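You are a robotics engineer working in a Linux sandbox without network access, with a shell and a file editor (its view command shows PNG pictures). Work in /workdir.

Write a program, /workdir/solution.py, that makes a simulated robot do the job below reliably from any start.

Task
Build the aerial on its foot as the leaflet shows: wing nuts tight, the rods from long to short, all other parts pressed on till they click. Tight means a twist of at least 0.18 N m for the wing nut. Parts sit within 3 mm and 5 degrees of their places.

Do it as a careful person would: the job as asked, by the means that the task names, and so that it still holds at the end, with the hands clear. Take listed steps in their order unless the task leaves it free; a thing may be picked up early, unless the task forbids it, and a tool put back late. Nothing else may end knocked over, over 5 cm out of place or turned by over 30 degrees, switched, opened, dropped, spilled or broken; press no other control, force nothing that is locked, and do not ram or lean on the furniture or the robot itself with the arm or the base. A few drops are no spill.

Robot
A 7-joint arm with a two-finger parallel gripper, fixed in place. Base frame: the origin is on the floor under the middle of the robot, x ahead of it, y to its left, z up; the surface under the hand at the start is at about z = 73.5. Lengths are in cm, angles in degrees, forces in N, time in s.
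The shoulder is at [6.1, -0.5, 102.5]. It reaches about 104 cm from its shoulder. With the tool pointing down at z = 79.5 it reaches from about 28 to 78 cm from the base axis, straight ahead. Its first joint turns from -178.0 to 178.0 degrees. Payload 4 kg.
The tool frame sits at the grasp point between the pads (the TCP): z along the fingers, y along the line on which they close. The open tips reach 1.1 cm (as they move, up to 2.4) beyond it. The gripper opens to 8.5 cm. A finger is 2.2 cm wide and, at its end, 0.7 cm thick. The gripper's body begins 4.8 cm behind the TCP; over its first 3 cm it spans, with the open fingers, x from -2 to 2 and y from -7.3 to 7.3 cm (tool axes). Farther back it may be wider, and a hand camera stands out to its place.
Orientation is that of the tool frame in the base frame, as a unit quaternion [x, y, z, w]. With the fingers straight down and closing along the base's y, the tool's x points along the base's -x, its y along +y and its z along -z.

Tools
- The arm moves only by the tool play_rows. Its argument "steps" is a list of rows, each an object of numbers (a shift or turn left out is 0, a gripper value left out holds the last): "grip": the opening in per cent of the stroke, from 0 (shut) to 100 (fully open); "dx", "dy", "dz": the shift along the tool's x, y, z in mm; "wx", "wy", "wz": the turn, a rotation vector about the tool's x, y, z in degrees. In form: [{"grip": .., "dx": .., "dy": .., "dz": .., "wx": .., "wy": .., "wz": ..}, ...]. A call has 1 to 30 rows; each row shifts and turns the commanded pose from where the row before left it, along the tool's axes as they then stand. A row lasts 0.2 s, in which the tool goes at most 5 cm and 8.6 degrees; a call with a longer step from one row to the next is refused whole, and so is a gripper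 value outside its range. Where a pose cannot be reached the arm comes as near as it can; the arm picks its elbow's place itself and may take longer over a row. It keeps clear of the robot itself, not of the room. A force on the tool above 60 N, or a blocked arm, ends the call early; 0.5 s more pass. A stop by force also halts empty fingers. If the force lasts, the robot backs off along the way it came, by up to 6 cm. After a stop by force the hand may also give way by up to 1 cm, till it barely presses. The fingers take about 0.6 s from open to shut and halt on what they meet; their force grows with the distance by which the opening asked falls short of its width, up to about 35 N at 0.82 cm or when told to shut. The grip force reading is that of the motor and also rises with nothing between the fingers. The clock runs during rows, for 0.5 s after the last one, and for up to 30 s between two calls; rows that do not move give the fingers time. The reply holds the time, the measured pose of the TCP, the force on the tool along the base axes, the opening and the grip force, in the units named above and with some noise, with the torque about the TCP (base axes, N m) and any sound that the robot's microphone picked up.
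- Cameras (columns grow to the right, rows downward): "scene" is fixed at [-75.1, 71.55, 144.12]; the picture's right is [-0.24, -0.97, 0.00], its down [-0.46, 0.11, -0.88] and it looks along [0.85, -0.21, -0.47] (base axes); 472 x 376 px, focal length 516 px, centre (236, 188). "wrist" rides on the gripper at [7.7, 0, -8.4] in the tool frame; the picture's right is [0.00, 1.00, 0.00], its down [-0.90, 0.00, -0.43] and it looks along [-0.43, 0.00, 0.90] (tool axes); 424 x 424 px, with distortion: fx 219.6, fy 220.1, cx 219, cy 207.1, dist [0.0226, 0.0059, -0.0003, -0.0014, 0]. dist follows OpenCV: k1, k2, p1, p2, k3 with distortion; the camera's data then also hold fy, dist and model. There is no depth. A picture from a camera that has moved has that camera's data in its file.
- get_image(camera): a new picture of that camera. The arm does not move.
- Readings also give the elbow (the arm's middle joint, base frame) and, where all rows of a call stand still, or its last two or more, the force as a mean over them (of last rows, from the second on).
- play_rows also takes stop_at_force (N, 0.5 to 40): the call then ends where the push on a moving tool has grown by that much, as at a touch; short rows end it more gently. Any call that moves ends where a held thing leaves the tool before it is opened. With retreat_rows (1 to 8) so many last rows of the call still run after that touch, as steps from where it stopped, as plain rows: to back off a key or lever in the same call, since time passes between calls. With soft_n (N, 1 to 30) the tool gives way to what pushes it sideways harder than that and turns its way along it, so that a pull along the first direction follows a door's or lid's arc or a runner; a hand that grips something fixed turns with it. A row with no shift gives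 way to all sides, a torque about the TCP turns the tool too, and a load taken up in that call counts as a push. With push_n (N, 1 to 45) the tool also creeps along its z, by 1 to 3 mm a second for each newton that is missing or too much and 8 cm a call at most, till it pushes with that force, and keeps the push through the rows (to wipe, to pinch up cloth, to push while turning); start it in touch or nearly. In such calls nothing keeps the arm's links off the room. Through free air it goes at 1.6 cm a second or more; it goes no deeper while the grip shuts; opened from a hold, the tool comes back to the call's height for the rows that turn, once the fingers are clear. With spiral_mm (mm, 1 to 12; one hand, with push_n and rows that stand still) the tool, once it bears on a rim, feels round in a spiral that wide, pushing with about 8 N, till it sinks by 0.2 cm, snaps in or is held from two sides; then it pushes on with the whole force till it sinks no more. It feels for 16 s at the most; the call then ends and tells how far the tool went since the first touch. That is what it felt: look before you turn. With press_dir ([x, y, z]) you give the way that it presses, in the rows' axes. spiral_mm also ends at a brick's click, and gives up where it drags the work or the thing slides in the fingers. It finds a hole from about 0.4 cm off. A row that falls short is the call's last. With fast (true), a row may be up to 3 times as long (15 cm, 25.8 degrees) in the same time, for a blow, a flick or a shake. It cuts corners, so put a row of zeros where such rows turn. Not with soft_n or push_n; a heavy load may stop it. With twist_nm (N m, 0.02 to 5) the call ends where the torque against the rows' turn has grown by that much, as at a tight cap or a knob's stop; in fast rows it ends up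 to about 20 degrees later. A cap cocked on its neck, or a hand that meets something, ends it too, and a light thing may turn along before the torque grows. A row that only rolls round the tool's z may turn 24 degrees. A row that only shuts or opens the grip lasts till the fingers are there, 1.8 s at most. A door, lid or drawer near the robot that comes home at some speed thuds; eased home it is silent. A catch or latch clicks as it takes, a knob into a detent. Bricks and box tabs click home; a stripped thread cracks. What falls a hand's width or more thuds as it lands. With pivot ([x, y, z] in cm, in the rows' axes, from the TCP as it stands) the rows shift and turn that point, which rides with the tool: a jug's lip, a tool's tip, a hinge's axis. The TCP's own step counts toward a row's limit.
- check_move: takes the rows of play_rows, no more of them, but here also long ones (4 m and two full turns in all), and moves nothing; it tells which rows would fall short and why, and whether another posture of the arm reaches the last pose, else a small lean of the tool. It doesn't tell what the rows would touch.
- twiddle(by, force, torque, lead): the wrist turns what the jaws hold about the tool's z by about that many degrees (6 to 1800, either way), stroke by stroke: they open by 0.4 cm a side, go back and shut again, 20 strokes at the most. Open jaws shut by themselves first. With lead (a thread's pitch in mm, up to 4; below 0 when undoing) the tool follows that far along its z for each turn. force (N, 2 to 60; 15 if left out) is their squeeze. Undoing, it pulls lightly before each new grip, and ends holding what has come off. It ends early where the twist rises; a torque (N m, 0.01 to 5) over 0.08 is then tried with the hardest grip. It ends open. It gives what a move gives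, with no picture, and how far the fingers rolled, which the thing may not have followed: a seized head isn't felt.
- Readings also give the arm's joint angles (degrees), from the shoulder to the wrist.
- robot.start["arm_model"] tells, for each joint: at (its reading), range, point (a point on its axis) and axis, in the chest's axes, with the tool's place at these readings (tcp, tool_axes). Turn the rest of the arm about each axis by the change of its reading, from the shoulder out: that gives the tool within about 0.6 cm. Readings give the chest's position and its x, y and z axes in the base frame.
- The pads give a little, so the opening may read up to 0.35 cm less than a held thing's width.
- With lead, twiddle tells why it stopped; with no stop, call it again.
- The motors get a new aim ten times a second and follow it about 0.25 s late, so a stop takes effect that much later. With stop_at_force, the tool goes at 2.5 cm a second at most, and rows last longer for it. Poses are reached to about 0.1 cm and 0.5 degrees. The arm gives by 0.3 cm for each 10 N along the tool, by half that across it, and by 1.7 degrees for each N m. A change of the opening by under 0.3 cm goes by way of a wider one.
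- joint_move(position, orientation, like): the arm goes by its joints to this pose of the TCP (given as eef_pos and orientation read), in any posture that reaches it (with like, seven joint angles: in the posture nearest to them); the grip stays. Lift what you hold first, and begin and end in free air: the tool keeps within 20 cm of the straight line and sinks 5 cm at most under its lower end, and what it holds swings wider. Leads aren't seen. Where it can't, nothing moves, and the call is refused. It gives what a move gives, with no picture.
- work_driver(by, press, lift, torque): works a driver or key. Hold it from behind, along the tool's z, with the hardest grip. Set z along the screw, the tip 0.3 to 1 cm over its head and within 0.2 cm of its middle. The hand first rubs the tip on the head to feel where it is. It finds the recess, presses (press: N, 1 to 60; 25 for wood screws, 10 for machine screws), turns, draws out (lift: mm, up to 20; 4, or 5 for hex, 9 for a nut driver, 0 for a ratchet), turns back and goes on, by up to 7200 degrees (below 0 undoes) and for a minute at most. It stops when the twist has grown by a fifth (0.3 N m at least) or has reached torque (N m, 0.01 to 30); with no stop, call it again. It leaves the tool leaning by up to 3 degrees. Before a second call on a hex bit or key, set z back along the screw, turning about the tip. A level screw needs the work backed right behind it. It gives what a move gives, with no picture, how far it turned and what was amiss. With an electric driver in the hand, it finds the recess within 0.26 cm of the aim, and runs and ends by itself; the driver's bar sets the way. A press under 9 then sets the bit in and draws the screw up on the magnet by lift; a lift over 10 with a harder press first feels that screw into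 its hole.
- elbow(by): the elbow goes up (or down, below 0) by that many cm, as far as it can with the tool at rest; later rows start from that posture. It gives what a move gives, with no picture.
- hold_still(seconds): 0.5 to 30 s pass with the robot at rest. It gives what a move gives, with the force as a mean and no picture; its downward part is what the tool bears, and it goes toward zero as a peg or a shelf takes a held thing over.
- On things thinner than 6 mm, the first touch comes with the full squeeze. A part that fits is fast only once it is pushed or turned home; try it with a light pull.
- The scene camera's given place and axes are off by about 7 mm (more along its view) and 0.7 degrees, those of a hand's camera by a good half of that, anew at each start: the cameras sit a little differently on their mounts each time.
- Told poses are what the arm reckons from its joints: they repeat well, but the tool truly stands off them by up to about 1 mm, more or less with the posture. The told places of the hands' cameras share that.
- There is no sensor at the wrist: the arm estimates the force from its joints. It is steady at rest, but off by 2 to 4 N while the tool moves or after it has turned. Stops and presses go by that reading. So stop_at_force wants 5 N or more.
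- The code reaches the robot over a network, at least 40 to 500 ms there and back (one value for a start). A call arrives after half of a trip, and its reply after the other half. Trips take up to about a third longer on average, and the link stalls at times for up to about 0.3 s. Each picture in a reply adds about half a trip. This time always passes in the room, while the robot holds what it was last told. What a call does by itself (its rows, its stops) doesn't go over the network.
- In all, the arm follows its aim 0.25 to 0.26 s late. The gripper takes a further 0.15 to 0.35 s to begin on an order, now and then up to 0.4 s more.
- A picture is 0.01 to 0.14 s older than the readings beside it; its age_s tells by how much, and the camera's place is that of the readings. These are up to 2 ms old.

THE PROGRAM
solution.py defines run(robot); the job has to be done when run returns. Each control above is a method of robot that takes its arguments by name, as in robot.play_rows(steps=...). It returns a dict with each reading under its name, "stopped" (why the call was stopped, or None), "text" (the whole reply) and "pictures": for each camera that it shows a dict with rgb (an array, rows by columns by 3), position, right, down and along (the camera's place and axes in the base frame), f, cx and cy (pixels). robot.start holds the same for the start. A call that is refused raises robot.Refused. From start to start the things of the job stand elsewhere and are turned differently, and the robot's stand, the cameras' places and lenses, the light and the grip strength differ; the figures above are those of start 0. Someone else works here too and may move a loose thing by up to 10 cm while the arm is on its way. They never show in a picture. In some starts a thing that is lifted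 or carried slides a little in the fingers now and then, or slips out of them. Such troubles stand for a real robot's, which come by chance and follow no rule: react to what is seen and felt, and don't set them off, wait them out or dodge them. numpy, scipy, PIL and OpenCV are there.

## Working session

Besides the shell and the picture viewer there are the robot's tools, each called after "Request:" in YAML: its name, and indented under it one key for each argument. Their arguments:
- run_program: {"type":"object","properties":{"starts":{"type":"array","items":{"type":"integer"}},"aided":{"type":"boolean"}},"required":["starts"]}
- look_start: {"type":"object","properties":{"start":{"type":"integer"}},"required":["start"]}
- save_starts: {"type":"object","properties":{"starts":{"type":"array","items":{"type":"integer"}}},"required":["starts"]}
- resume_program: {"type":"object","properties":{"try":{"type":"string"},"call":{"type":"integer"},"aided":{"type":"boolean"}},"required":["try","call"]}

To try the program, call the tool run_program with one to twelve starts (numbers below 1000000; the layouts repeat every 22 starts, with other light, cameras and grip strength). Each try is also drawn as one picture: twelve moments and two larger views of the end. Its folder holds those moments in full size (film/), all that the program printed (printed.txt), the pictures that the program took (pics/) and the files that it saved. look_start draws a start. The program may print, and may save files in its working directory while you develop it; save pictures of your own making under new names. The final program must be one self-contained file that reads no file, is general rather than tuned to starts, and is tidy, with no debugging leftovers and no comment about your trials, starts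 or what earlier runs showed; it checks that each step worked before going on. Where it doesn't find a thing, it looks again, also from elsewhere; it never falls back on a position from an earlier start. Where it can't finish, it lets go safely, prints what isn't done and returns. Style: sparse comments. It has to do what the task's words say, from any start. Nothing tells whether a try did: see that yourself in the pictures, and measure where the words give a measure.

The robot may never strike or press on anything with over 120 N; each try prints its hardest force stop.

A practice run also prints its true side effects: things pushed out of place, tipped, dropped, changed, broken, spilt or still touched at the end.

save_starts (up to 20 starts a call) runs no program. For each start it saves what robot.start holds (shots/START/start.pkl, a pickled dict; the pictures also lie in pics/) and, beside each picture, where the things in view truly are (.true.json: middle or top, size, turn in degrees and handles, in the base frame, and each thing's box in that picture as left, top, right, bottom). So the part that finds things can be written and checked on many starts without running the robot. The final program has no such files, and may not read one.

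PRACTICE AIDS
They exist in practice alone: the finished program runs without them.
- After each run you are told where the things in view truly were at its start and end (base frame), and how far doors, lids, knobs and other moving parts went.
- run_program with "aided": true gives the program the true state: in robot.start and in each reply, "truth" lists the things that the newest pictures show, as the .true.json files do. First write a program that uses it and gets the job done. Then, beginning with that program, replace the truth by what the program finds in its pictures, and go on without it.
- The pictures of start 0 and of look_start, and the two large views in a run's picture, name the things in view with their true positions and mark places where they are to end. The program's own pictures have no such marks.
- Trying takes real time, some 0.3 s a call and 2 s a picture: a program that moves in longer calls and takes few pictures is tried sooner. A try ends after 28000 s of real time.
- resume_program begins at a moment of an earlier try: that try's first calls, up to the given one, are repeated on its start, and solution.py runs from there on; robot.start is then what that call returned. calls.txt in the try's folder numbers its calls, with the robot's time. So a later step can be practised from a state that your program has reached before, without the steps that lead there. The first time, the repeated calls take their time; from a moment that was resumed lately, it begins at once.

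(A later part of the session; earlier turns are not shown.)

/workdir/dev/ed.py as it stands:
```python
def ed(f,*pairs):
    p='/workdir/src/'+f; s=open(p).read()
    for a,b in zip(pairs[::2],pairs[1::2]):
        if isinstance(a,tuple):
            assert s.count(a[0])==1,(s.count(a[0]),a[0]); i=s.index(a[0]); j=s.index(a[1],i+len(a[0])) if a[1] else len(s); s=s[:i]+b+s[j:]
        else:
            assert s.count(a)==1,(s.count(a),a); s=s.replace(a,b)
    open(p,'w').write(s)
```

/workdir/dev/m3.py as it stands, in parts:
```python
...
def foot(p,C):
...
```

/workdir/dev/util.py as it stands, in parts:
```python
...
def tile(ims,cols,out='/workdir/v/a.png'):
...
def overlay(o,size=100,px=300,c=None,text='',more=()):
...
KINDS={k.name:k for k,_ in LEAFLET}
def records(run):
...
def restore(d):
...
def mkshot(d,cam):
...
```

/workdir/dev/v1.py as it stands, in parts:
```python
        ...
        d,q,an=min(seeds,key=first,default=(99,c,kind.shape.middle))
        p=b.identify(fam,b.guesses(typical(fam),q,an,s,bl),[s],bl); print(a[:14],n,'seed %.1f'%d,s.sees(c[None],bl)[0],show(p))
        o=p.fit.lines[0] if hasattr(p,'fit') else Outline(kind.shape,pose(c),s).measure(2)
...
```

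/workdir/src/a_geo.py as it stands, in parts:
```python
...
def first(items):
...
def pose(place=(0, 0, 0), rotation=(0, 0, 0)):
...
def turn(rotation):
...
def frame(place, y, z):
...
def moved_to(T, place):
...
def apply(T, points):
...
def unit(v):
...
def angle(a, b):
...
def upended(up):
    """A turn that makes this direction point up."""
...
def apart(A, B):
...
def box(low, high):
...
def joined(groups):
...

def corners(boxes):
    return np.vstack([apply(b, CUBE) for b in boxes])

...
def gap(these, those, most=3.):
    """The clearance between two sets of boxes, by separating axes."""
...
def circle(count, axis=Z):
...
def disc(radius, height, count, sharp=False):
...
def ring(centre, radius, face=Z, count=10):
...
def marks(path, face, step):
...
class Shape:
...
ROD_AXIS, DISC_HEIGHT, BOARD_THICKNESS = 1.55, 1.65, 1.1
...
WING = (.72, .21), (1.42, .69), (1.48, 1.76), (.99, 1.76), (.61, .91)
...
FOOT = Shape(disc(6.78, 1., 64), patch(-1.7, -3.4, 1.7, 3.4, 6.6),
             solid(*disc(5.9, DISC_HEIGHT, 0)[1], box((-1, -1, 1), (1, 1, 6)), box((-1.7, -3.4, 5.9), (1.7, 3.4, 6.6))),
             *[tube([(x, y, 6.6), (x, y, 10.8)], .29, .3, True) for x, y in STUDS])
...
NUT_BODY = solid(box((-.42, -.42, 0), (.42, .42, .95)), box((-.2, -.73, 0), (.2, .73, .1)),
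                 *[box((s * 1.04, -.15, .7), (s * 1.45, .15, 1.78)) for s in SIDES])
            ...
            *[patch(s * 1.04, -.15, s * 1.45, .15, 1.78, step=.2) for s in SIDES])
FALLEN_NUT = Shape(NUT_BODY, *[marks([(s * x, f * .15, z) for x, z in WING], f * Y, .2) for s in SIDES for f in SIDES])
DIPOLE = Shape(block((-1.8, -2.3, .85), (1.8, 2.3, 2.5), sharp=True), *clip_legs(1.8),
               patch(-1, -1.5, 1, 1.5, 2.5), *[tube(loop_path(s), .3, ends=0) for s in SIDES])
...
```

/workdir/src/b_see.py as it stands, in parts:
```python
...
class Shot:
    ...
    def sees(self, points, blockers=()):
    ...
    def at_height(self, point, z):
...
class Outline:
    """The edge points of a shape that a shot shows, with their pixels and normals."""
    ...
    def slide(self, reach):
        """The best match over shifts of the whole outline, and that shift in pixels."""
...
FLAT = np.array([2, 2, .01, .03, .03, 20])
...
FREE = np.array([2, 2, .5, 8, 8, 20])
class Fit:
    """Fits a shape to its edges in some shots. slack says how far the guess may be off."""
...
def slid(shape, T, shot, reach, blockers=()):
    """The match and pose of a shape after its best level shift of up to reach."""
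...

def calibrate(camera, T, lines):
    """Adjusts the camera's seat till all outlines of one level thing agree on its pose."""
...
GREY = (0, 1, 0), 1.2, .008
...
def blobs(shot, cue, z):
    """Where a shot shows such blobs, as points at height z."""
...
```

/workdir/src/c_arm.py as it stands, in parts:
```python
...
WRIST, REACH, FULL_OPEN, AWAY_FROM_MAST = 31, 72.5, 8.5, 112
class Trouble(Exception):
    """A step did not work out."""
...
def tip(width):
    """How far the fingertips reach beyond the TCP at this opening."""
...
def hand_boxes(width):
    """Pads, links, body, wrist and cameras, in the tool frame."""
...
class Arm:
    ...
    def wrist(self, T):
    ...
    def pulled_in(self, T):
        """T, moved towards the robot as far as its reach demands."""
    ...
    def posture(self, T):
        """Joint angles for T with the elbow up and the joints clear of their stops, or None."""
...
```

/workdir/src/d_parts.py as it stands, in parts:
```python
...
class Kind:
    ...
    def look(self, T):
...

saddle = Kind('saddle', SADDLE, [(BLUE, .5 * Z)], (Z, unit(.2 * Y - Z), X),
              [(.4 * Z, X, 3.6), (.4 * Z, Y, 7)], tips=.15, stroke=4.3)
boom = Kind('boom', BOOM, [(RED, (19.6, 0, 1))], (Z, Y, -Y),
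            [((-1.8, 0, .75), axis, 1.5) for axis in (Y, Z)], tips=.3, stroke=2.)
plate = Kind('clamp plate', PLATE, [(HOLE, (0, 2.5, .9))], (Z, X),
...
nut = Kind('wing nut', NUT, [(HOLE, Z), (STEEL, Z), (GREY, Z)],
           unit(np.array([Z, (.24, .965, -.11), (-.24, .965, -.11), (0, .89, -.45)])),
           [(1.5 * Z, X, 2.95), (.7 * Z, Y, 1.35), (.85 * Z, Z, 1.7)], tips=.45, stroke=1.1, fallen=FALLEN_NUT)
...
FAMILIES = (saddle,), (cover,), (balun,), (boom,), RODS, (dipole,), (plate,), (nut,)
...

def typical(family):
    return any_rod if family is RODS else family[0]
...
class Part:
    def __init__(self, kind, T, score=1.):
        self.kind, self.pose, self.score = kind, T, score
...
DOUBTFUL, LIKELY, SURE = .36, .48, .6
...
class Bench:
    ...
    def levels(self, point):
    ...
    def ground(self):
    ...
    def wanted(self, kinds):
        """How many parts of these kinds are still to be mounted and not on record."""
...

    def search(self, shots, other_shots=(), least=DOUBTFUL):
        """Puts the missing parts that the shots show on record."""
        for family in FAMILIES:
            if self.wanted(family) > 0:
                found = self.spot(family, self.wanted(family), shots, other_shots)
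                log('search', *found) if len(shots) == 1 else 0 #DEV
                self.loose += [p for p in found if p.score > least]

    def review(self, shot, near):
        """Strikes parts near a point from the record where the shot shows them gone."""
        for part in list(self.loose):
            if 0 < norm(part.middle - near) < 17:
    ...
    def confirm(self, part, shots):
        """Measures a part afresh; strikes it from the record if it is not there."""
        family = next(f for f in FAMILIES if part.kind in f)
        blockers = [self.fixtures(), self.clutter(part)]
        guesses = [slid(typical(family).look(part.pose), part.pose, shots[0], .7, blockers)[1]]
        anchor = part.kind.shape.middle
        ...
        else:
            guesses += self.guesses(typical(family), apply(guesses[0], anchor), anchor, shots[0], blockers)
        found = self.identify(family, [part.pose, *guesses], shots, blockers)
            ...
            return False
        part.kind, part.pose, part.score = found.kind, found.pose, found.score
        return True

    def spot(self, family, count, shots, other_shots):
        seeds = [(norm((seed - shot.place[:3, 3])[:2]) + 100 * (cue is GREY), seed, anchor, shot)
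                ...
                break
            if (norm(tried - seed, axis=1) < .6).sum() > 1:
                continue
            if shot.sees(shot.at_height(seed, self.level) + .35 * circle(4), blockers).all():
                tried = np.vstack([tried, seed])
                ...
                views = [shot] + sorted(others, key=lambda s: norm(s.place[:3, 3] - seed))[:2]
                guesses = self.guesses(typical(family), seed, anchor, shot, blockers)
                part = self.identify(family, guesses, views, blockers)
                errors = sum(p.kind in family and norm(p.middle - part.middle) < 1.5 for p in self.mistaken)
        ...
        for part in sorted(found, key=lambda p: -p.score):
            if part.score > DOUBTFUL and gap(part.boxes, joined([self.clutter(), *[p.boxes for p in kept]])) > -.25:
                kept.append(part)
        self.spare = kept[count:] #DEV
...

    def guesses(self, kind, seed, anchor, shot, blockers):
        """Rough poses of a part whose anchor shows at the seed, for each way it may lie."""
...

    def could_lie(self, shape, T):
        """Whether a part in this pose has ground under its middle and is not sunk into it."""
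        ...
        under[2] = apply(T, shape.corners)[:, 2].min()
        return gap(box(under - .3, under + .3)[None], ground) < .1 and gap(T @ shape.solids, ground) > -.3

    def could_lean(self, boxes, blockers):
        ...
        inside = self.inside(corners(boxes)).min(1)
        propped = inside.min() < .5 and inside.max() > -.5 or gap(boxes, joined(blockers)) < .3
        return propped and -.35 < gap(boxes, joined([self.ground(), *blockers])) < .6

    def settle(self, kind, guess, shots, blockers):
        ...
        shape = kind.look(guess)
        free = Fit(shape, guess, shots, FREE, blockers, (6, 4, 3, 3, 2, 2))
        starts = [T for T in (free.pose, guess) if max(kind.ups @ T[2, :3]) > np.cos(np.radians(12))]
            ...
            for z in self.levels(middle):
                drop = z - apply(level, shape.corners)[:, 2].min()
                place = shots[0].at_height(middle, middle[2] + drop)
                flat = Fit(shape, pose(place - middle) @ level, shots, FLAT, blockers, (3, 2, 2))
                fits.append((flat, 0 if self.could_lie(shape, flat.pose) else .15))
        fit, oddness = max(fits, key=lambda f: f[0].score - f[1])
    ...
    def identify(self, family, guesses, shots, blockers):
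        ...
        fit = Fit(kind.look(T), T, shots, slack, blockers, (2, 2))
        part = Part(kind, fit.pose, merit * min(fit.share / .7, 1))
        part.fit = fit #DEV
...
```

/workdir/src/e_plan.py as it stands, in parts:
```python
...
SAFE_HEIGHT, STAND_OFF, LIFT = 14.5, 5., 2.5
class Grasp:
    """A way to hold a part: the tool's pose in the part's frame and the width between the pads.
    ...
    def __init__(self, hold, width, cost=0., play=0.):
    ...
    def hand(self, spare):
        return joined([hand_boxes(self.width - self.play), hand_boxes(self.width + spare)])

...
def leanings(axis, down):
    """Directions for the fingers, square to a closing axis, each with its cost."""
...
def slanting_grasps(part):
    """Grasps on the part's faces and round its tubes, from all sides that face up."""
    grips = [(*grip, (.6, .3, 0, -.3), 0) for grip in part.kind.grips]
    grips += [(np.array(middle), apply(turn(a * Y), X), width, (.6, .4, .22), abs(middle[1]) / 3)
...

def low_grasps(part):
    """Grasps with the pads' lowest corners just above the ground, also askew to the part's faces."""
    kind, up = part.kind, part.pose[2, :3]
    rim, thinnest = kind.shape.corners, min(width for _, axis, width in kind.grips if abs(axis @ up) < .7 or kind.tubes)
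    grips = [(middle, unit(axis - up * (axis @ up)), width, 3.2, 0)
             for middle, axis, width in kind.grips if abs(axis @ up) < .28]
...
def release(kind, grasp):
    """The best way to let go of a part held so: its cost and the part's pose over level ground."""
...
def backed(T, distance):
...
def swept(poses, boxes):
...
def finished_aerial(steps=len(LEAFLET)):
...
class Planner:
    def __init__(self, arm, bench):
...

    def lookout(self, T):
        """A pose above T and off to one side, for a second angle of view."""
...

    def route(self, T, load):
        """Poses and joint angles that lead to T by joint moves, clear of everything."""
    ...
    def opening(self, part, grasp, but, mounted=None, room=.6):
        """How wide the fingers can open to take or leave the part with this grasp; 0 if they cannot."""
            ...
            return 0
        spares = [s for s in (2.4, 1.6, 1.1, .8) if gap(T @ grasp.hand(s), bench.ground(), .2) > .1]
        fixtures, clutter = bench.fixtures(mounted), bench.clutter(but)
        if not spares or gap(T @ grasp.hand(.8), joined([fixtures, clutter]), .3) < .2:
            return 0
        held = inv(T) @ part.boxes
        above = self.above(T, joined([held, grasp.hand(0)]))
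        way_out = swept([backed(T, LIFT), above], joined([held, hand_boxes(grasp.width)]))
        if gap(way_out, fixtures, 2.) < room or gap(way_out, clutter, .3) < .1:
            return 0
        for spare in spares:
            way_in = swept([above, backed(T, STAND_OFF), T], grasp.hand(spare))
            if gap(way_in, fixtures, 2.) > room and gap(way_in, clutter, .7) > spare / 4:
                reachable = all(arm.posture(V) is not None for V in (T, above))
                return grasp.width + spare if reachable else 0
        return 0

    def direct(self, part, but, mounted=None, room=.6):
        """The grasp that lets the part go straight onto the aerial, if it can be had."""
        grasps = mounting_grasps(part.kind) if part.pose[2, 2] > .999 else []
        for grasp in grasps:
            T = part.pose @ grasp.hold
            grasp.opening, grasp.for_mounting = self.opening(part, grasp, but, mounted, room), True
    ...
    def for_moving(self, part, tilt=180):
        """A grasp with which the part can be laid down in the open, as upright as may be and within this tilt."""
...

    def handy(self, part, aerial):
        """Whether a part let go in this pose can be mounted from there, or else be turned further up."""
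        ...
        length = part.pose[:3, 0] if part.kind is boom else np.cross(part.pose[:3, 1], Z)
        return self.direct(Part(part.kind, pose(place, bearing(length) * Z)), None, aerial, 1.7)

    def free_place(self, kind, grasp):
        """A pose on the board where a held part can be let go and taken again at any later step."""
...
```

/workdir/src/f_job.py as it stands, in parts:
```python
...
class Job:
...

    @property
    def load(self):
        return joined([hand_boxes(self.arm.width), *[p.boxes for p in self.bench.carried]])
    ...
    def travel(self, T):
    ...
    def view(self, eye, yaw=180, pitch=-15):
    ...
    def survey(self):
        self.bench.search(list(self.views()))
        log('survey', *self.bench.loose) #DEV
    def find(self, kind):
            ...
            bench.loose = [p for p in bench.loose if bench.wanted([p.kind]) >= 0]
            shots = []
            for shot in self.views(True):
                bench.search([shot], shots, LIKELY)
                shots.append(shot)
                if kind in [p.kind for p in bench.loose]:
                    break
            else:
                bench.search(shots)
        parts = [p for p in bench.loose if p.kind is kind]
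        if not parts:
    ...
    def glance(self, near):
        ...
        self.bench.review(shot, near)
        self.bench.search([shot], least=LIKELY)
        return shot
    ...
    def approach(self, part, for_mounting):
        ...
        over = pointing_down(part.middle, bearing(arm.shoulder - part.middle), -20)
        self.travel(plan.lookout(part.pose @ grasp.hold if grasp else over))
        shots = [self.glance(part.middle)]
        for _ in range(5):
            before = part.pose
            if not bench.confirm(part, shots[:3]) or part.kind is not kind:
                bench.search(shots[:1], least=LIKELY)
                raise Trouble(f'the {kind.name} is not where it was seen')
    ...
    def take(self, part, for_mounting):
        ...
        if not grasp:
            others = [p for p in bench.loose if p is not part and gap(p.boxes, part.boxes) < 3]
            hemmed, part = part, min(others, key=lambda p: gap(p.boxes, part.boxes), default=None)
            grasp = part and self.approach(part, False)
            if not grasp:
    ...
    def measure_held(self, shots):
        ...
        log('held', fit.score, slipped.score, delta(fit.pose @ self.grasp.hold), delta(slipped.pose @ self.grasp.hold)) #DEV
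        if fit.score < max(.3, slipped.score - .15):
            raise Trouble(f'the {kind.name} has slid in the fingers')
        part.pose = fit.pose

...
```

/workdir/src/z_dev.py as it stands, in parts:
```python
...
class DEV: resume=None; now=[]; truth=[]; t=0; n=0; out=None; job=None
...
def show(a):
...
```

View /workdir/v/a.png

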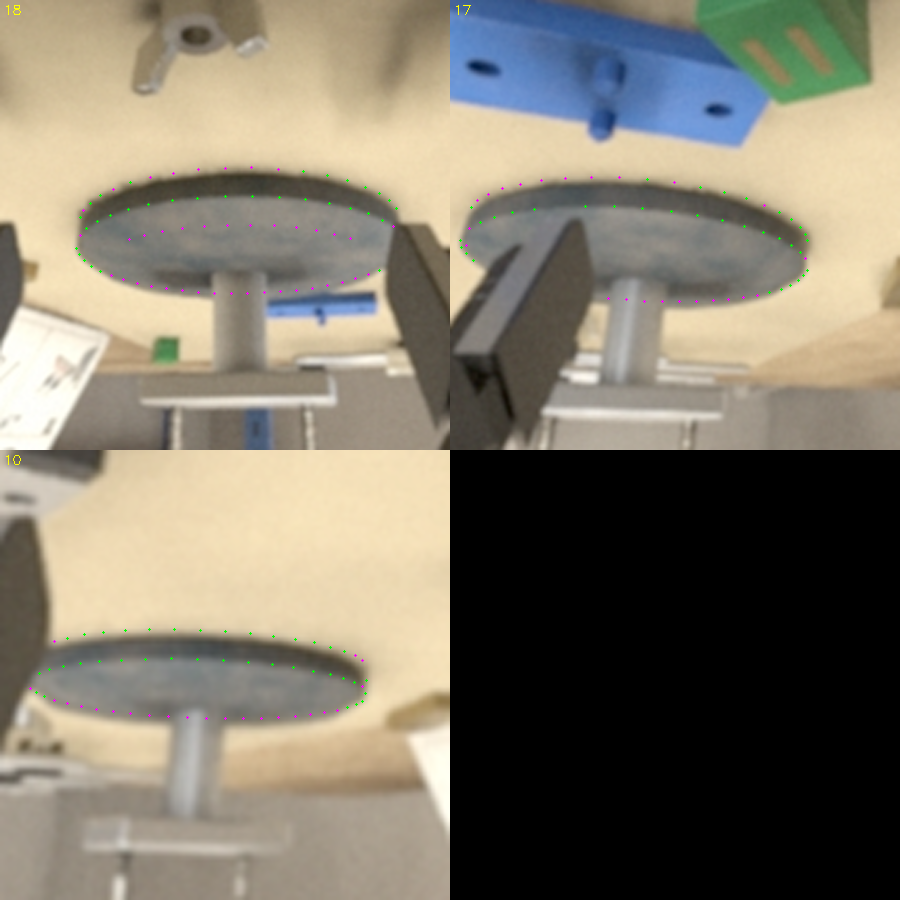

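```bash
cd /workdir && cat > /tmp/e.py <<'EOF'
exec(open('/workdir/dev/ed.py').read())
ed('a_geo.py',"disc(5.9, DISC_HEIGHT, 0)","disc(5.5, DISC_HEIGHT, 0)",
("FALLEN_NUT = ","DIPOLE = "),'''FALLEN_NUT = Shape(NUT_BODY, *[ring(0 * Z, r, -Z, 16) for r in (.31, .75)],
                   *[marks([(s * x, f * .15, z) for x, z in path], face, .2)
                     for s in SIDES for f in SIDES for path, face in ((WING, f * Y), (WING[:2], -Z))])
''',
"def corners(boxes):",'''def cube(point, half):
    return box(point - half, point + half)[None]


def bulky(boxes):
    return boxes[norm(boxes[:, :3, :3], axis=1).min(1) > .3]


def corners(boxes):''')
ed('b_see.py',"def calibrate(camera",'''def lifted(shape, T, shot, height):
    """T, moved up by this height along the shot's line of sight."""
    middle = apply(T, shape.middle)
    return pose(shot.at_height(middle, middle[2] + height) - middle) @ T


def ranged(shape, T, shots, blockers):
    """T, moved along the first shot's line of sight to where the others see the shape too."""
    poses = [lifted(shape, T, shots[0], height) for height in np.linspace(-2.4, 2.4, 17)] if shots[1:] else [T]
    return max(poses, key=lambda P: sum(max(Outline(shape, P, s, blockers).slide(1)[0], .15) for s in shots)
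               - .03 * apart(P, T)[0])


def calibrate(camera''')
ed('d_parts.py',
"(Z, unit(.2 * Y - Z), X),","(Z, unit(.2 * Y - Z), -Z, X),",
"[((-1.8, 0, .75), axis, 1.5) for axis in (Y, Z)]","[((u, 0, .75), axis, 1.5) for u in (-1.8, -5.5, 3.5, -9, 7) for axis in (Y, Z)]",
"np.array([Z, (.24,","np.array([Z, -Z, (.24,",
('    def __init__(self, kind, T, score','\n    @property'),'''    def __init__(self, kind, T, score=1., flat=True):
        self.kind, self.pose, self.score, self.flat = kind, T, score, flat
''',
"least=DOUBTFUL):","least=LIKELY):",
('        for family in FAMILIES:\n            if self.wanted','\n    def review'),'''        for family in FAMILIES:
            self.search_for(family, shots, other_shots, least)

    def search_for(self, family, shots, other_shots, least, thorough=False):
        if self.wanted(family) > 0:
            found = self.spot(family, self.wanted(family), shots, other_shots, thorough)
            log('search', *found) if found else 0 #DEV
            self.loose += [p for p in found if p.score > least]
''',
"        family = next(f for f in FAMILIES if part.kind in f)\n        blockers = [self.fixtures(), self.clutter(part)]\n        guesses","        family, blockers = family_of(part.kind), [self.fixtures(), self.clutter(part)]\n        guesses",
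"def typical(family)","def family_of(kind):\n    return next(family for family in FAMILIES if kind in family)\n\n\ndef typical(family)",
"part.kind, part.pose, part.score = found.kind, found.pose, found.score","vars(part).update(vars(found))",
('    def spot(self','            sure = '),'''    def seeds(self, kind, shots, heights):
        """Where parts may be on the bench or up against the aerial, each after its place in the queue."""
        for shot, (cue, anchor), height in itertools.product(shots, kind.cues, heights):
            reach = norm(anchor - kind.shape.middle) + 2.5 + 1.2 * (max(heights) - height)
            for seed in blobs(shot, cue, self.level + height):
                on_bench = (self.inside(seed) > (-25, -14)).all() and apply(inv(self.board), seed)[1] > -.99
                if on_bench and (height < 2 or gap(cube(seed, .1), self.aerial(), 30.) < reach):
                    yield norm((seed - shot.place[:3, 3])[:2]) + 100 * (cue is GREY), seed, anchor, shot

    def spot(self, family, count, shots, other_shots, thorough=False):
        found, tried, kind = [], np.zeros((0, 3)), typical(family)
        for _, seed, anchor, shot in sorted(self.seeds(kind, shots, (1, 5, 9.5) if thorough else (1,)), key=first):
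''',
"shot.sees(shot.at_height(seed, self.level) + .35 * circle(4), blockers).all()","shot.sees(shot.at_height(seed, seed[2] - 1 + 2.5 * thorough) + .35 * circle(4), blockers).all()",
"                guesses = self.guesses(typical(family), seed, anchor, shot, blockers)\n","                guesses = self.guesses(kind, seed, anchor, shot, blockers, thorough)\n",
('            if part.score > DOUBTFUL and gap(part.boxes','                kept.append'),'''            rivals = [p.boxes for p in self.loose if p.kind in family or p.score > part.score - .15]
            rivals = joined([*rivals, *[p.boxes for p in kept]])
            if part.score > DOUBTFUL and gap(part.boxes, rivals) > -.25 and gap(part.boxes, bulky(self.aerial())) > -.6:
''',
('    def guesses(self','    def could_lie'),'''    def leans(self, kind, seed, thorough):
        """Tilts worth trying, as rotation vectors: a short part may lean on the board's edge or on the disc."""
        if thorough:
            return [0 * Z, *28 * circle(6), *50 * circle(8)]
        inside, from_foot = self.inside(seed), (seed - self.foot[:3, 3]) * (1, 1, 0)
        k = inside.argmin()
        edges = (inside[k], self.board[:3, k] * apply(inv(self.board), seed)[k]), (norm(from_foot) - 7.5, from_foot)
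        return [0 * Z] + [lean * np.cross(Z, unit(outward)) for distance, outward in edges for lean in (17, 34)
                          if abs(distance) < 2.5 and kind in (saddle, balun, cover)]

    def guesses(self, kind, seed, anchor, shot, blockers, thorough=False):
        """Rough poses of a part whose anchor shows at the seed, for each way it may lie."""
        span, best = norm(kind.shape.corners - anchor, axis=1).max(), []
        for up, lean in itertools.product(kind.rests, self.leans(kind, seed, thorough)):
            half_turn = abs(up[2]) == 1 and not np.any(anchor[:2])
            tried = []
            for yaw in np.arange(0, 180 if half_turn else 360, np.clip(30 / span, 2, 12)):
                T = turn(lean) @ turn(yaw * Z) @ upended(up)
                height = apply(T, anchor)[2] - apply(T, kind.shape.corners)[:, 2].min()
                place = seed if seed[2] > self.level + 4 else shot.at_height(seed, np.mean(self.levels(seed)) + height)
                tried.append(slid(kind.look(T), moved_to(T, place - apply(T, anchor)), shot, .6, blockers))
            best.append(max(tried, key=first))
        matches = sorted(map(first, best))[-7:]
        least = max(.7 * matches[-1], matches[0])
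        return [T for i, (match, T) in enumerate(best) if match >= max(.22, least if i else .4 * matches[-1])]

''',
"gap(box(under - .3, under + .3)[None], ground)","gap(cube(under, .3), ground)",
"        return propped and -.35 < gap(boxes, joined([self.ground(), *blockers])) < .6","        things = joined([self.ground(), *blockers])\n        return propped and gap(boxes, things) < .6 and gap(boxes, bulky(things)) > -.35",
"or gap(boxes, joined(blockers)) < .3","or gap(boxes, joined(blockers)) < .4",
"free = Fit(shape, guess, shots, FREE","free = Fit(shape, ranged(shape, guess, shots, blockers), shots, FREE",
('                drop = z - apply(level','                fits.append((flat'),'''                lying = lifted(shape, level, shots[0], z - apply(level, shape.corners)[:, 2].min())
                flat = Fit(shape, lying, shots, FLAT, blockers, (3, 2, 2))
''',
"merit * min(fit.share / .7, 1))","merit * min(fit.share / .7, 1), slack is FLAT)")
ed('e_plan.py',
"        return joined([hand_boxes(self.width - self.play), hand",'        """The pads when shut, then the whole hand when open by so much more, pads first."""\n        return joined([hand_boxes(self.width - self.play)[:2], hand',
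('    grips = [(*grip, (.6, .3','\n\n\ndef low_grasps'),'''    grips = [(*grip, (.6, .3, 0, -.3)) for grip in part.kind.grips]
    grips += [(np.array(middle), apply(turn(a * Y), X), width, (.6, .4, .22))
              for middle, width in part.kind.tubes for a in range(0, 180, 9)]
    for middle, axis, width, depths in grips:
        lever = norm(middle - part.kind.shape.middle)
        for (z, effort), depth, s in itertools.product(leanings(axis, -part.pose[2, :3]), depths, SIDES):
            hold = frame(middle + (depth - tip(width)) * z, s * axis, z)
            yield Grasp(hold, width, lever / 3 + effort + 3 * (.7 - depth))''',
"width, 3.2, 0)","width, 3.2 + norm(middle - kind.shape.middle) / 3, 0)",
('    def lookout(self','    def route'),'''    def lookouts(self, T):
        """Poses above T and off to its sides, for other angles of view."""
        hand = hand_boxes(self.arm.width)
        above = self.above(T, hand)
        views = [self.arm.pulled_in(pose(8 * s * unit(T[:3, 1] * (1, 1, 0))) @ above) for s in SIDES]
        views.sort(key=lambda V: abs(norm(self.arm.wrist(V)) - 50))
        free = [V for V in views if gap(swept([V, above], hand), self.bench.fixtures()) > 1.5]
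        return [V for V in free if self.arm.posture(V) is not None] + [above]

''',
('        spares = [s for s in (2.4','    def direct('),'''        spares = [s for s in (2.4, 1.6, 1.1, .8)
                  if grasp.width + s < FULL_OPEN and gap(T @ grasp.hand(s), bench.ground(), .2) > .1]
        fixtures, clutter = bench.fixtures(mounted), bench.clutter(but)
        if not spares or gap(T @ grasp.hand(.8), joined([fixtures, clutter]), .3) < .15:
            return 0
        held = inv(T) @ part.boxes
        above = self.above(T, joined([held, grasp.hand(0)]))
        for boxes in (held, grasp.hand(0)):
            way_out = swept([backed(T, LIFT), above], boxes)
            for things, least in ((fixtures, room), (clutter, .1)):
                if gap(way_out, things, 2.) < min(least, gap(T @ boxes, things, 2.) - .15):
                    return 0
        for spare in spares:
            pads, body = (swept([above, backed(T, STAND_OFF), T], boxes) for boxes in np.split(grasp.hand(spare), [4]))
            if (gap(body, fixtures, 2.) > room and gap(pads, fixtures, .3) > .15
                    and gap(joined([pads, body]), clutter, .7) > spare / 4):
                reachable = all(arm.posture(V) is not None for V in (T, above))
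                return grasp.width + spare if reachable else 0
        return 0

''',
"if part.pose[2, 2] > .999 else []","if part.flat and part.pose[2, 2] > .999 else []",
"    def handy(",'''    def obstacle(self, part):
        """The loose part that keeps the fingers from this one, if any."""
        loose, self.bench.loose = self.bench.loose, []
        grasp = self.for_moving(part)
        self.bench.loose = loose
        if not grasp:
            return None
        T = part.pose @ grasp.hold
        way = swept([T, backed(T, STAND_OFF)], joined([grasp.hand(.8), inv(T) @ part.boxes]))
        return min((p for p in loose if p is not part), key=lambda p: gap(p.boxes, way), default=None)

    def handy(''',
"def handy(self, part, aerial):","def handy(self, part, aerial, room):",
"None, aerial, 1.7)","None, aerial, room)",
('    def free_place(',''),'''    def places(self, kind, grasp, aerial, room):
        """Poses on the board where a held part can be let go with so much room round it, the best first."""
        bench, here, lying = self.bench, self.arm.pose, release(kind, grasp)[1]
        things = joined([bench.fixtures(aerial), bench.clutter()])
        spots = apply(bench.board, [(u, v, 1) for u in np.linspace(-.92, .92, 33) for v in np.linspace(-.6, .8, 11)])
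        spots = [s for s in spots if 34 < norm((s - self.arm.shoulder)[:2]) < 67]
        spots.sort(key=lambda s: .08 * norm(s - here[:3, 3]) - .4 * min(bench.inside(s).min(), 10)
                   - gap(box(s, s + (.1, .1, 12))[None], things, 7.))
        turns = sorted((turn(a * Z) @ lying for a in range(0, 360, 15)), key=lambda P: apart(P @ grasp.hold, here)[1])
        for spot, P in itertools.product(spots[:180], turns):
            part = Part(kind, pose(spot) @ P)
            if gap(part.boxes, things) > room and self.opening(part, grasp, None):
                yield part

    def free_place(self, kind, grasp):
        """Where to lay a held part so that it can be taken again, if possible at any later step."""
        mounted = self.bench.mounted
        for aerial, room in ((mounted if kind is boom else finished_aerial(), 2.5), (mounted, 1.3), (mounted, .4)):
            for part in itertools.islice(self.places(kind, grasp, aerial, room), 150):
                if room < 1 or self.handy(part, aerial, room - .8):
                    return part.pose
        raise Trouble(f'there is no free place for the {kind.name}')
''')
ed('f_job.py',
"self.bench.search(list(self.views()))","self.bench.search(list(self.views()), least=DOUBTFUL)",
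"bench.search([shot], shots, LIKELY)","bench.search([shot], shots)",
"                bench.search(shots)\n","                bench.search_for(family_of(kind), shots, (), DOUBTFUL, thorough=True)\n",
"self.bench.search([shot], least=LIKELY)","self.bench.search([shot])",
"bench.search(shots[:1], least=LIKELY)","bench.search(shots)",
('        self.travel(plan.lookout(','        for _ in range(5)'),'''        shots = []
        for V in plan.lookouts(part.pose @ grasp.hold if grasp else over)[:1 if grasp and grasp.for_mounting else 2]:
            self.travel(V)
            shots.insert(0, self.glance(part.middle))
''',
('            others = [p for p in bench.loose if p is not part and gap','            grasp = part and'),'''            hemmed, part = part, self.plan.obstacle(part)
''',
('        if fit.score < max(.3, slipped.score - .15):','        part.pose = fit.pose'),'''        fit = slipped if slipped.score > fit.score + .15 else fit
        moved = fit.pose @ self.grasp.hold
        if fit.score < .3 or angle(moved[:3, 2], Z) > 4 or not -.15 < moved[2, 3] < .6:
            raise Trouble(f'the {kind.name} has slid in the fingers')
''')
EOF
python3 /tmp/e.py; python3 dev/t6.py 014_start2 014_start3 014_start11 014_start13 > /tmp/a.txt &
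cat > dev/s1.py <<'EOF'
exec(open('/workdir/dev/util.py').read())
# s1.py run:kind:first shot of a tour ... thorough search + grasp
ims=[]
for a in sys.argv[1:]:
    run,k,n=a.split(':'); n=int(n); R=records(run); kind=next(v for m,v in KINDS.items() if m.startswith(k)); fam=family_of(kind)
    cam,b=restore(R[n]); S=[mkshot(d,cam) for d in R[n:n+8]]; DEV.truth=[t for s in S for t in s.truth]; arm=Arm(FakeRobot); pl=Planner(arm,b)
    for th in (0,1):
        t0=time.time(); P=b.spot(fam,max(b.wanted(fam),1),S,(),th); print(a,th,'%.0fs'%(time.time()-t0),*[show(p) for p in (P+b.spare)[:3]])
    if P:
        g=pl.for_moving(P[0]); print('   grasp',g and (g.width,g.opening,round(angle((P[0].pose@g.hold)[:3,2],-Z)),g.hold[:3,3].round(1)))
        ims+=[overlay(o,min(int(220*(np.ptp(kind.shape.corners,axis=0).max()+4)/norm(P[0].middle-o.shot.place[:3,3])),420),280) for o in P[0].fit.lines]
if ims: tile(ims,6)
EOF
python3 dev/s1.py 025_start10:sad:17 025_start12:sad:28 025_start14:boom:36 025_start18:wing:81 025_start6:wing:76 025_start19:sad:20 025_start19:boom:77; wait; cat /tmp/a.txt
```

```text
Still running in the background as job /tmp/bash_jobs.1000/b25e89a6ec14 (pid 6457).
```

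```bash
cat /tmp/bash_jobs.1000/b25e89a6ec14/stdout /tmp/bash_jobs.1000/b25e89a6ec14/stderr /tmp/a.txt
```

```text
014_start2 13.8s 15 sadd 0.87, cove 0.78, balu 0.87, boom 0.91, shor 0.71, medi 0.71, medi 0.70, long 0.70, refl 0.69, long 0.69, shor 0.69, dipo 0.71, clam 0.84, wing 0.80, wing 0.76 
    BAD (shor 0.44), (clam 0.49) t90/0, (clam 0.47) t90/0, (wing 0.46) t96/0, (wing 0.40) t96/0, (wing 0.37) t96/0
014_start3 40.0s 15 sadd 0.83, cove 0.85, balu 0.85, boom 0.87, shor 0.70, medi 0.69, shor 0.67, refl 0.65 t5/0, long 0.62, medi 0.57, long 0.49, dipo 0.74, clam 0.79, wing 0.77, wing 0.57 
    BAD 
014_start11 11.8s 15 sadd 0.82, cove 0.86, balu 0.72 t139/36, boom 0.84, medi 0.70, shor 0.70, long 0.67, refl 0.66, shor 0.63, medi 0.62, long 0.61, dipo 0.76, clam 0.69, wing 0.81, wing 0.61 
    BAD (refl 0.37) t90/0
014_start13 22.2s 15 sadd 0.76, cove 0.81, balu 0.82, boom 0.80, medi 0.71, shor 0.69, refl 0.63, medi 0.60, long 0.60, shor 0.58, long 0.52 t0/174, dipo 0.75, clam 0.76, wing 0.73, wing 0.57 
    BAD (clam 0.49) t83/0
```

```bash
cd /workdir && kill -- -$(cat /tmp/bash_jobs.1000/b25e89a6ec14/pid); cat > /tmp/e.py <<'EOF'
exec(open('/workdir/dev/ed.py').read())
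ed('d_parts.py',
('    def seeds(self','            sure = '),'''    def on_bench(self, point):
        return (self.inside(point) > (-25, -14)).all() and apply(inv(self.board), point)[1] > -.99

    def seeds(self, kind, shots):
        """Blobs on the bench that hint at a kind: each one's place, its anchor, its shot and the tilts to try."""
        seeds = [(norm((seed - shot.place[:3, 3])[:2]) + 100 * (cue is GREY), seed, anchor, shot)
                 for shot in shots for cue, anchor in kind.cues for seed in blobs(shot, cue, self.level + 1)]
        return [(seed, anchor, shot, self.leans(kind, seed)) for _, seed, anchor, shot in sorted(seeds, key=first)]

    def odd_seeds(self, kind, shots):
        """The same for blobs at any height on which several shots agree: a part may hang on the aerial."""
        seeds, known = [], joined([self.fixtures(), self.clutter()])
        for cue, anchor in kind.cues:
            rays = [(shot, seed) for shot in shots for seed in blobs(shot, cue, self.level + 6)]
            eyes, ends = np.reshape([(shot.place[:3, 3], seed) for shot, seed in rays], (-1, 2, 3)).swapaxes(0, 1)
            for shot, seed in rays:
                line = np.array([shot.at_height(seed, self.level + height) for height in np.arange(0, 14, .4)])
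                votes = np.exp(-2 * (np.cross(line[:, None] - eyes, unit(ends - eyes)) ** 2).sum(2)).sum(1)
                seed = line[votes.argmax()]
                if votes.max() > 1.3 and self.on_bench(seed) and gap(cube(seed, .2), bulky(known), .1) > 0:
                    seeds.append((norm(seed - shot.place[:3, 3]) / 15 - votes.max(), seed, anchor, shot))
        return [(*seed[1:], ALL_TILTS) for seed in sorted(seeds, key=first)[:14]]

    def spot(self, family, count, shots, other_shots, thorough=False):
        found, tried, kind = [], np.zeros((0, 3)), typical(family)
        for seed, anchor, shot, tilts in (self.odd_seeds(kind, shots) if thorough else []) + self.seeds(kind, shots):
''',
"            if (norm(tried - seed, axis=1) < .6).sum() > 1:","            if (norm(tried - seed, axis=1) < .6).sum() > 1 or not self.on_bench(seed):",
"seed[2] - 1 + 2.5 * thorough)","seed[2] - (tilts is not ALL_TILTS))",
"blockers, thorough)\n                part =","blockers, tilts)\n                part =",
"def leans(self, kind, seed, thorough):","def leans(self, kind, seed):",
"        if thorough:\n            return [0 * Z, *28 * circle(6), *50 * circle(8)]\n","",
"STAND = ","ALL_TILTS = [0 * Z, *28 * circle(6), *50 * circle(8)]\nSTAND = ",
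"shot, blockers, thorough=False):\n        \"\"\"Rough","shot, blockers, tilts):\n        \"\"\"Rough",
"self.leans(kind, seed, thorough)):","tilts):",
"            guesses += self.guesses(typical(family), apply(guesses[0], anchor), anchor, shots[0], blockers)",
"            seed = apply(guesses[0], anchor)\n            guesses += self.guesses(typical(family), seed, anchor, shots[0], blockers, self.leans(part.kind, seed))")
EOF
python3 /tmp/e.py; timeout 550 python3 -u dev/s1.py 025_start18:wing:81 025_start6:wing:76 > /tmp/a.txt & timeout 550 python3 -u dev/s1.py 025_start10:sad:17 025_start12:sad:28 025_start14:boom:36  025_start19:sad:20 025_start19:boom:77; cp v/a.png v/b.png; wait; cat /tmp/a.txt
```

```text
025_start10:sad:17 0 1s <saddle 0.70 (41.8,41.8) t22 e0.09,-0.09,-0.05 y-1 T26>
025_start10:sad:17 1 2s <saddle 0.70 (41.8,41.8) t22 e0.10,-0.07,-0.03 y-1 T26>
   grasp (7, 8.1, 20, array([-0.1,  0. ,  1.7]))
025_start12:sad:28 0 0s <saddle 0.81 (72.7,-13.0) t169 e-0.04,0.01,-0.03 y0 T168>
025_start12:sad:28 1 2s <saddle 0.81 (72.7,-13.0) t169 e-0.04,0.01,-0.03 y0 T168>
   grasp (7, 7.8, 11, array([-0. ,  0. , -1.5]))
025_start14:boom:36 0 1s
025_start14:boom:36 1 7s <boom 0.85 (49.6,35.1) t87 e-0.50,0.55,0.23 y-0 T90>
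   grasp (1.5, 3.9, 3, array([-5.5,  1.8,  0.8]))
025_start19:sad:20 0 0s
025_start19:sad:20 1 2s <saddle 0.83 (27.8,47.4) t20 e-0.09,0.24,0.61 y1 T160>
   grasp (3.6, 5.2, 20, array([0. , 0. , 2.4]))
025_start19:boom:77 0 1s <boom 0.49 (26.9,38.4) t90 e-0.09,0.10,0.02 y0 T90>
025_start19:boom:77 1 20s <boom 0.53 (26.9,38.4) t90 e-0.11,0.11,0.02 y0 T90>
   grasp (1.5, 3.9, 0, array([-9. , -1.8,  0.8]))
025_start18:wing:81 0 13s <wing n 0.56 (56.5,-14.4) t180 e0.06,0.06,-0.03 y-1 T180>
025_start18:wing:81 1 24s <wing n 0.56 (56.5,-14.4) t180 e0.06,0.06,-0.03 y-1 T180>
   grasp (2.95, 5.35, 20, array([ 0. , -0.9, -1. ]))
025_start6:wing:76 0 12s
025_start6:wing:76 1 27sbash: kill: (-6457) - No such process
```

```bash
cd /workdir && sed -i 's/q,an,s,bl)/q,an,s,bl,b.leans(kind,q))/; s/        t=max(T,key=lambda t:t\[.tilt.\]); c=np.array(t\[.centre.\]);/        t=max(T,key=lambda t:t["tilt"]); c=np.array(t["centre"])\n        if not s.sees(c[None])[0] or t["tilt"]<float(os.environ.get("TILT",0)): continue\n        pass;/' dev/v1.py && TILT=30 python3 dev/v1.py 025_start6:wing:$(seq -s, 56 95) | cut -c15-
```

```text
 60 seed 0.4 True <wing n 0.55 (17.9,52.3) t0 e-0.42,0.39,0.01 y-6 T180>
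 61 seed 0.4 True <wing n 0.63 (18.2,52.0) t180 e-0.05,0.06,-0.01 y1 T180>
 62 seed 0.6 True <wing n 0.36 (18.0,51.6) t0 e-0.28,-0.28,0.01 y-32 T180>
 63 seed 0.3 True <wing n 0.62 (18.3,51.9) t180 e-0.02,0.04,-0.01 y1 T180>
 64 seed 0.3 True <wing n 0.54 (18.3,52.0) t180 e-0.02,0.06,-0.01 y-13 T180>
 65 seed 0.5 True <wing n 0.65 (18.3,52.0) t180 e-0.02,0.07,-0.01 y1 T180>
 66 seed 0.5 True <wing n 0.40 (18.3,52.0) t180 e-0.05,0.08,-0.01 y-1 T180>
 72 seed 0.6 True <wing n 0.41 (18.4,51.4) t0 e0.08,-0.52,0.01 y-22 T180>
 73 seed 0.2 True <wing n 0.58 (18.3,51.9) t180 e-0.02,0.04,-0.01 y-0 T180>
 74 seed 0.6 True <wing n 0.62 (18.3,52.0) t180 e0.02,0.06,-0.01 y3 T180>
 75 seed 0.3 True <wing n 0.59 (18.3,52.0) t180 e0.01,0.06,-0.01 y14 T180>
 84 seed 0.5 True <wing n 0.54 (18.3,52.0) t180 e-0.02,0.09,-0.01 y0 T180>
 85 seed 0.6 True <wing n 0.69 (18.3,51.9) t180 e-0.01,0.05,-0.01 y2 T180>
 86 seed 0.1 True <wing n 0.54 (18.3,51.9) t180 e-0.01,0.04,-0.01 y-1 T180>
 87 seed 0.6 True <wing n 0.42 (18.3,51.9) t180 e-0.03,0.02,-0.01 y-6 T180>
 88 seed 0.6 True <wing n 0.44 (18.2,52.0) t180 e-0.08,0.07,-0.01 y-4 T180>
 89 seed 0.3 True <wing n 0.58 (18.3,51.9) t180 e-0.03,0.05,-0.01 y2 T180>
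 90 seed 0.6 True <wing n 0.61 (18.3,52.0) t180 e-0.02,0.06,-0.01 y4 T180>
 91 seed 0.5 True <wing n 0.60 (18.3,52.0) t180 e-0.02,0.07,-0.01 y2 T180>
```

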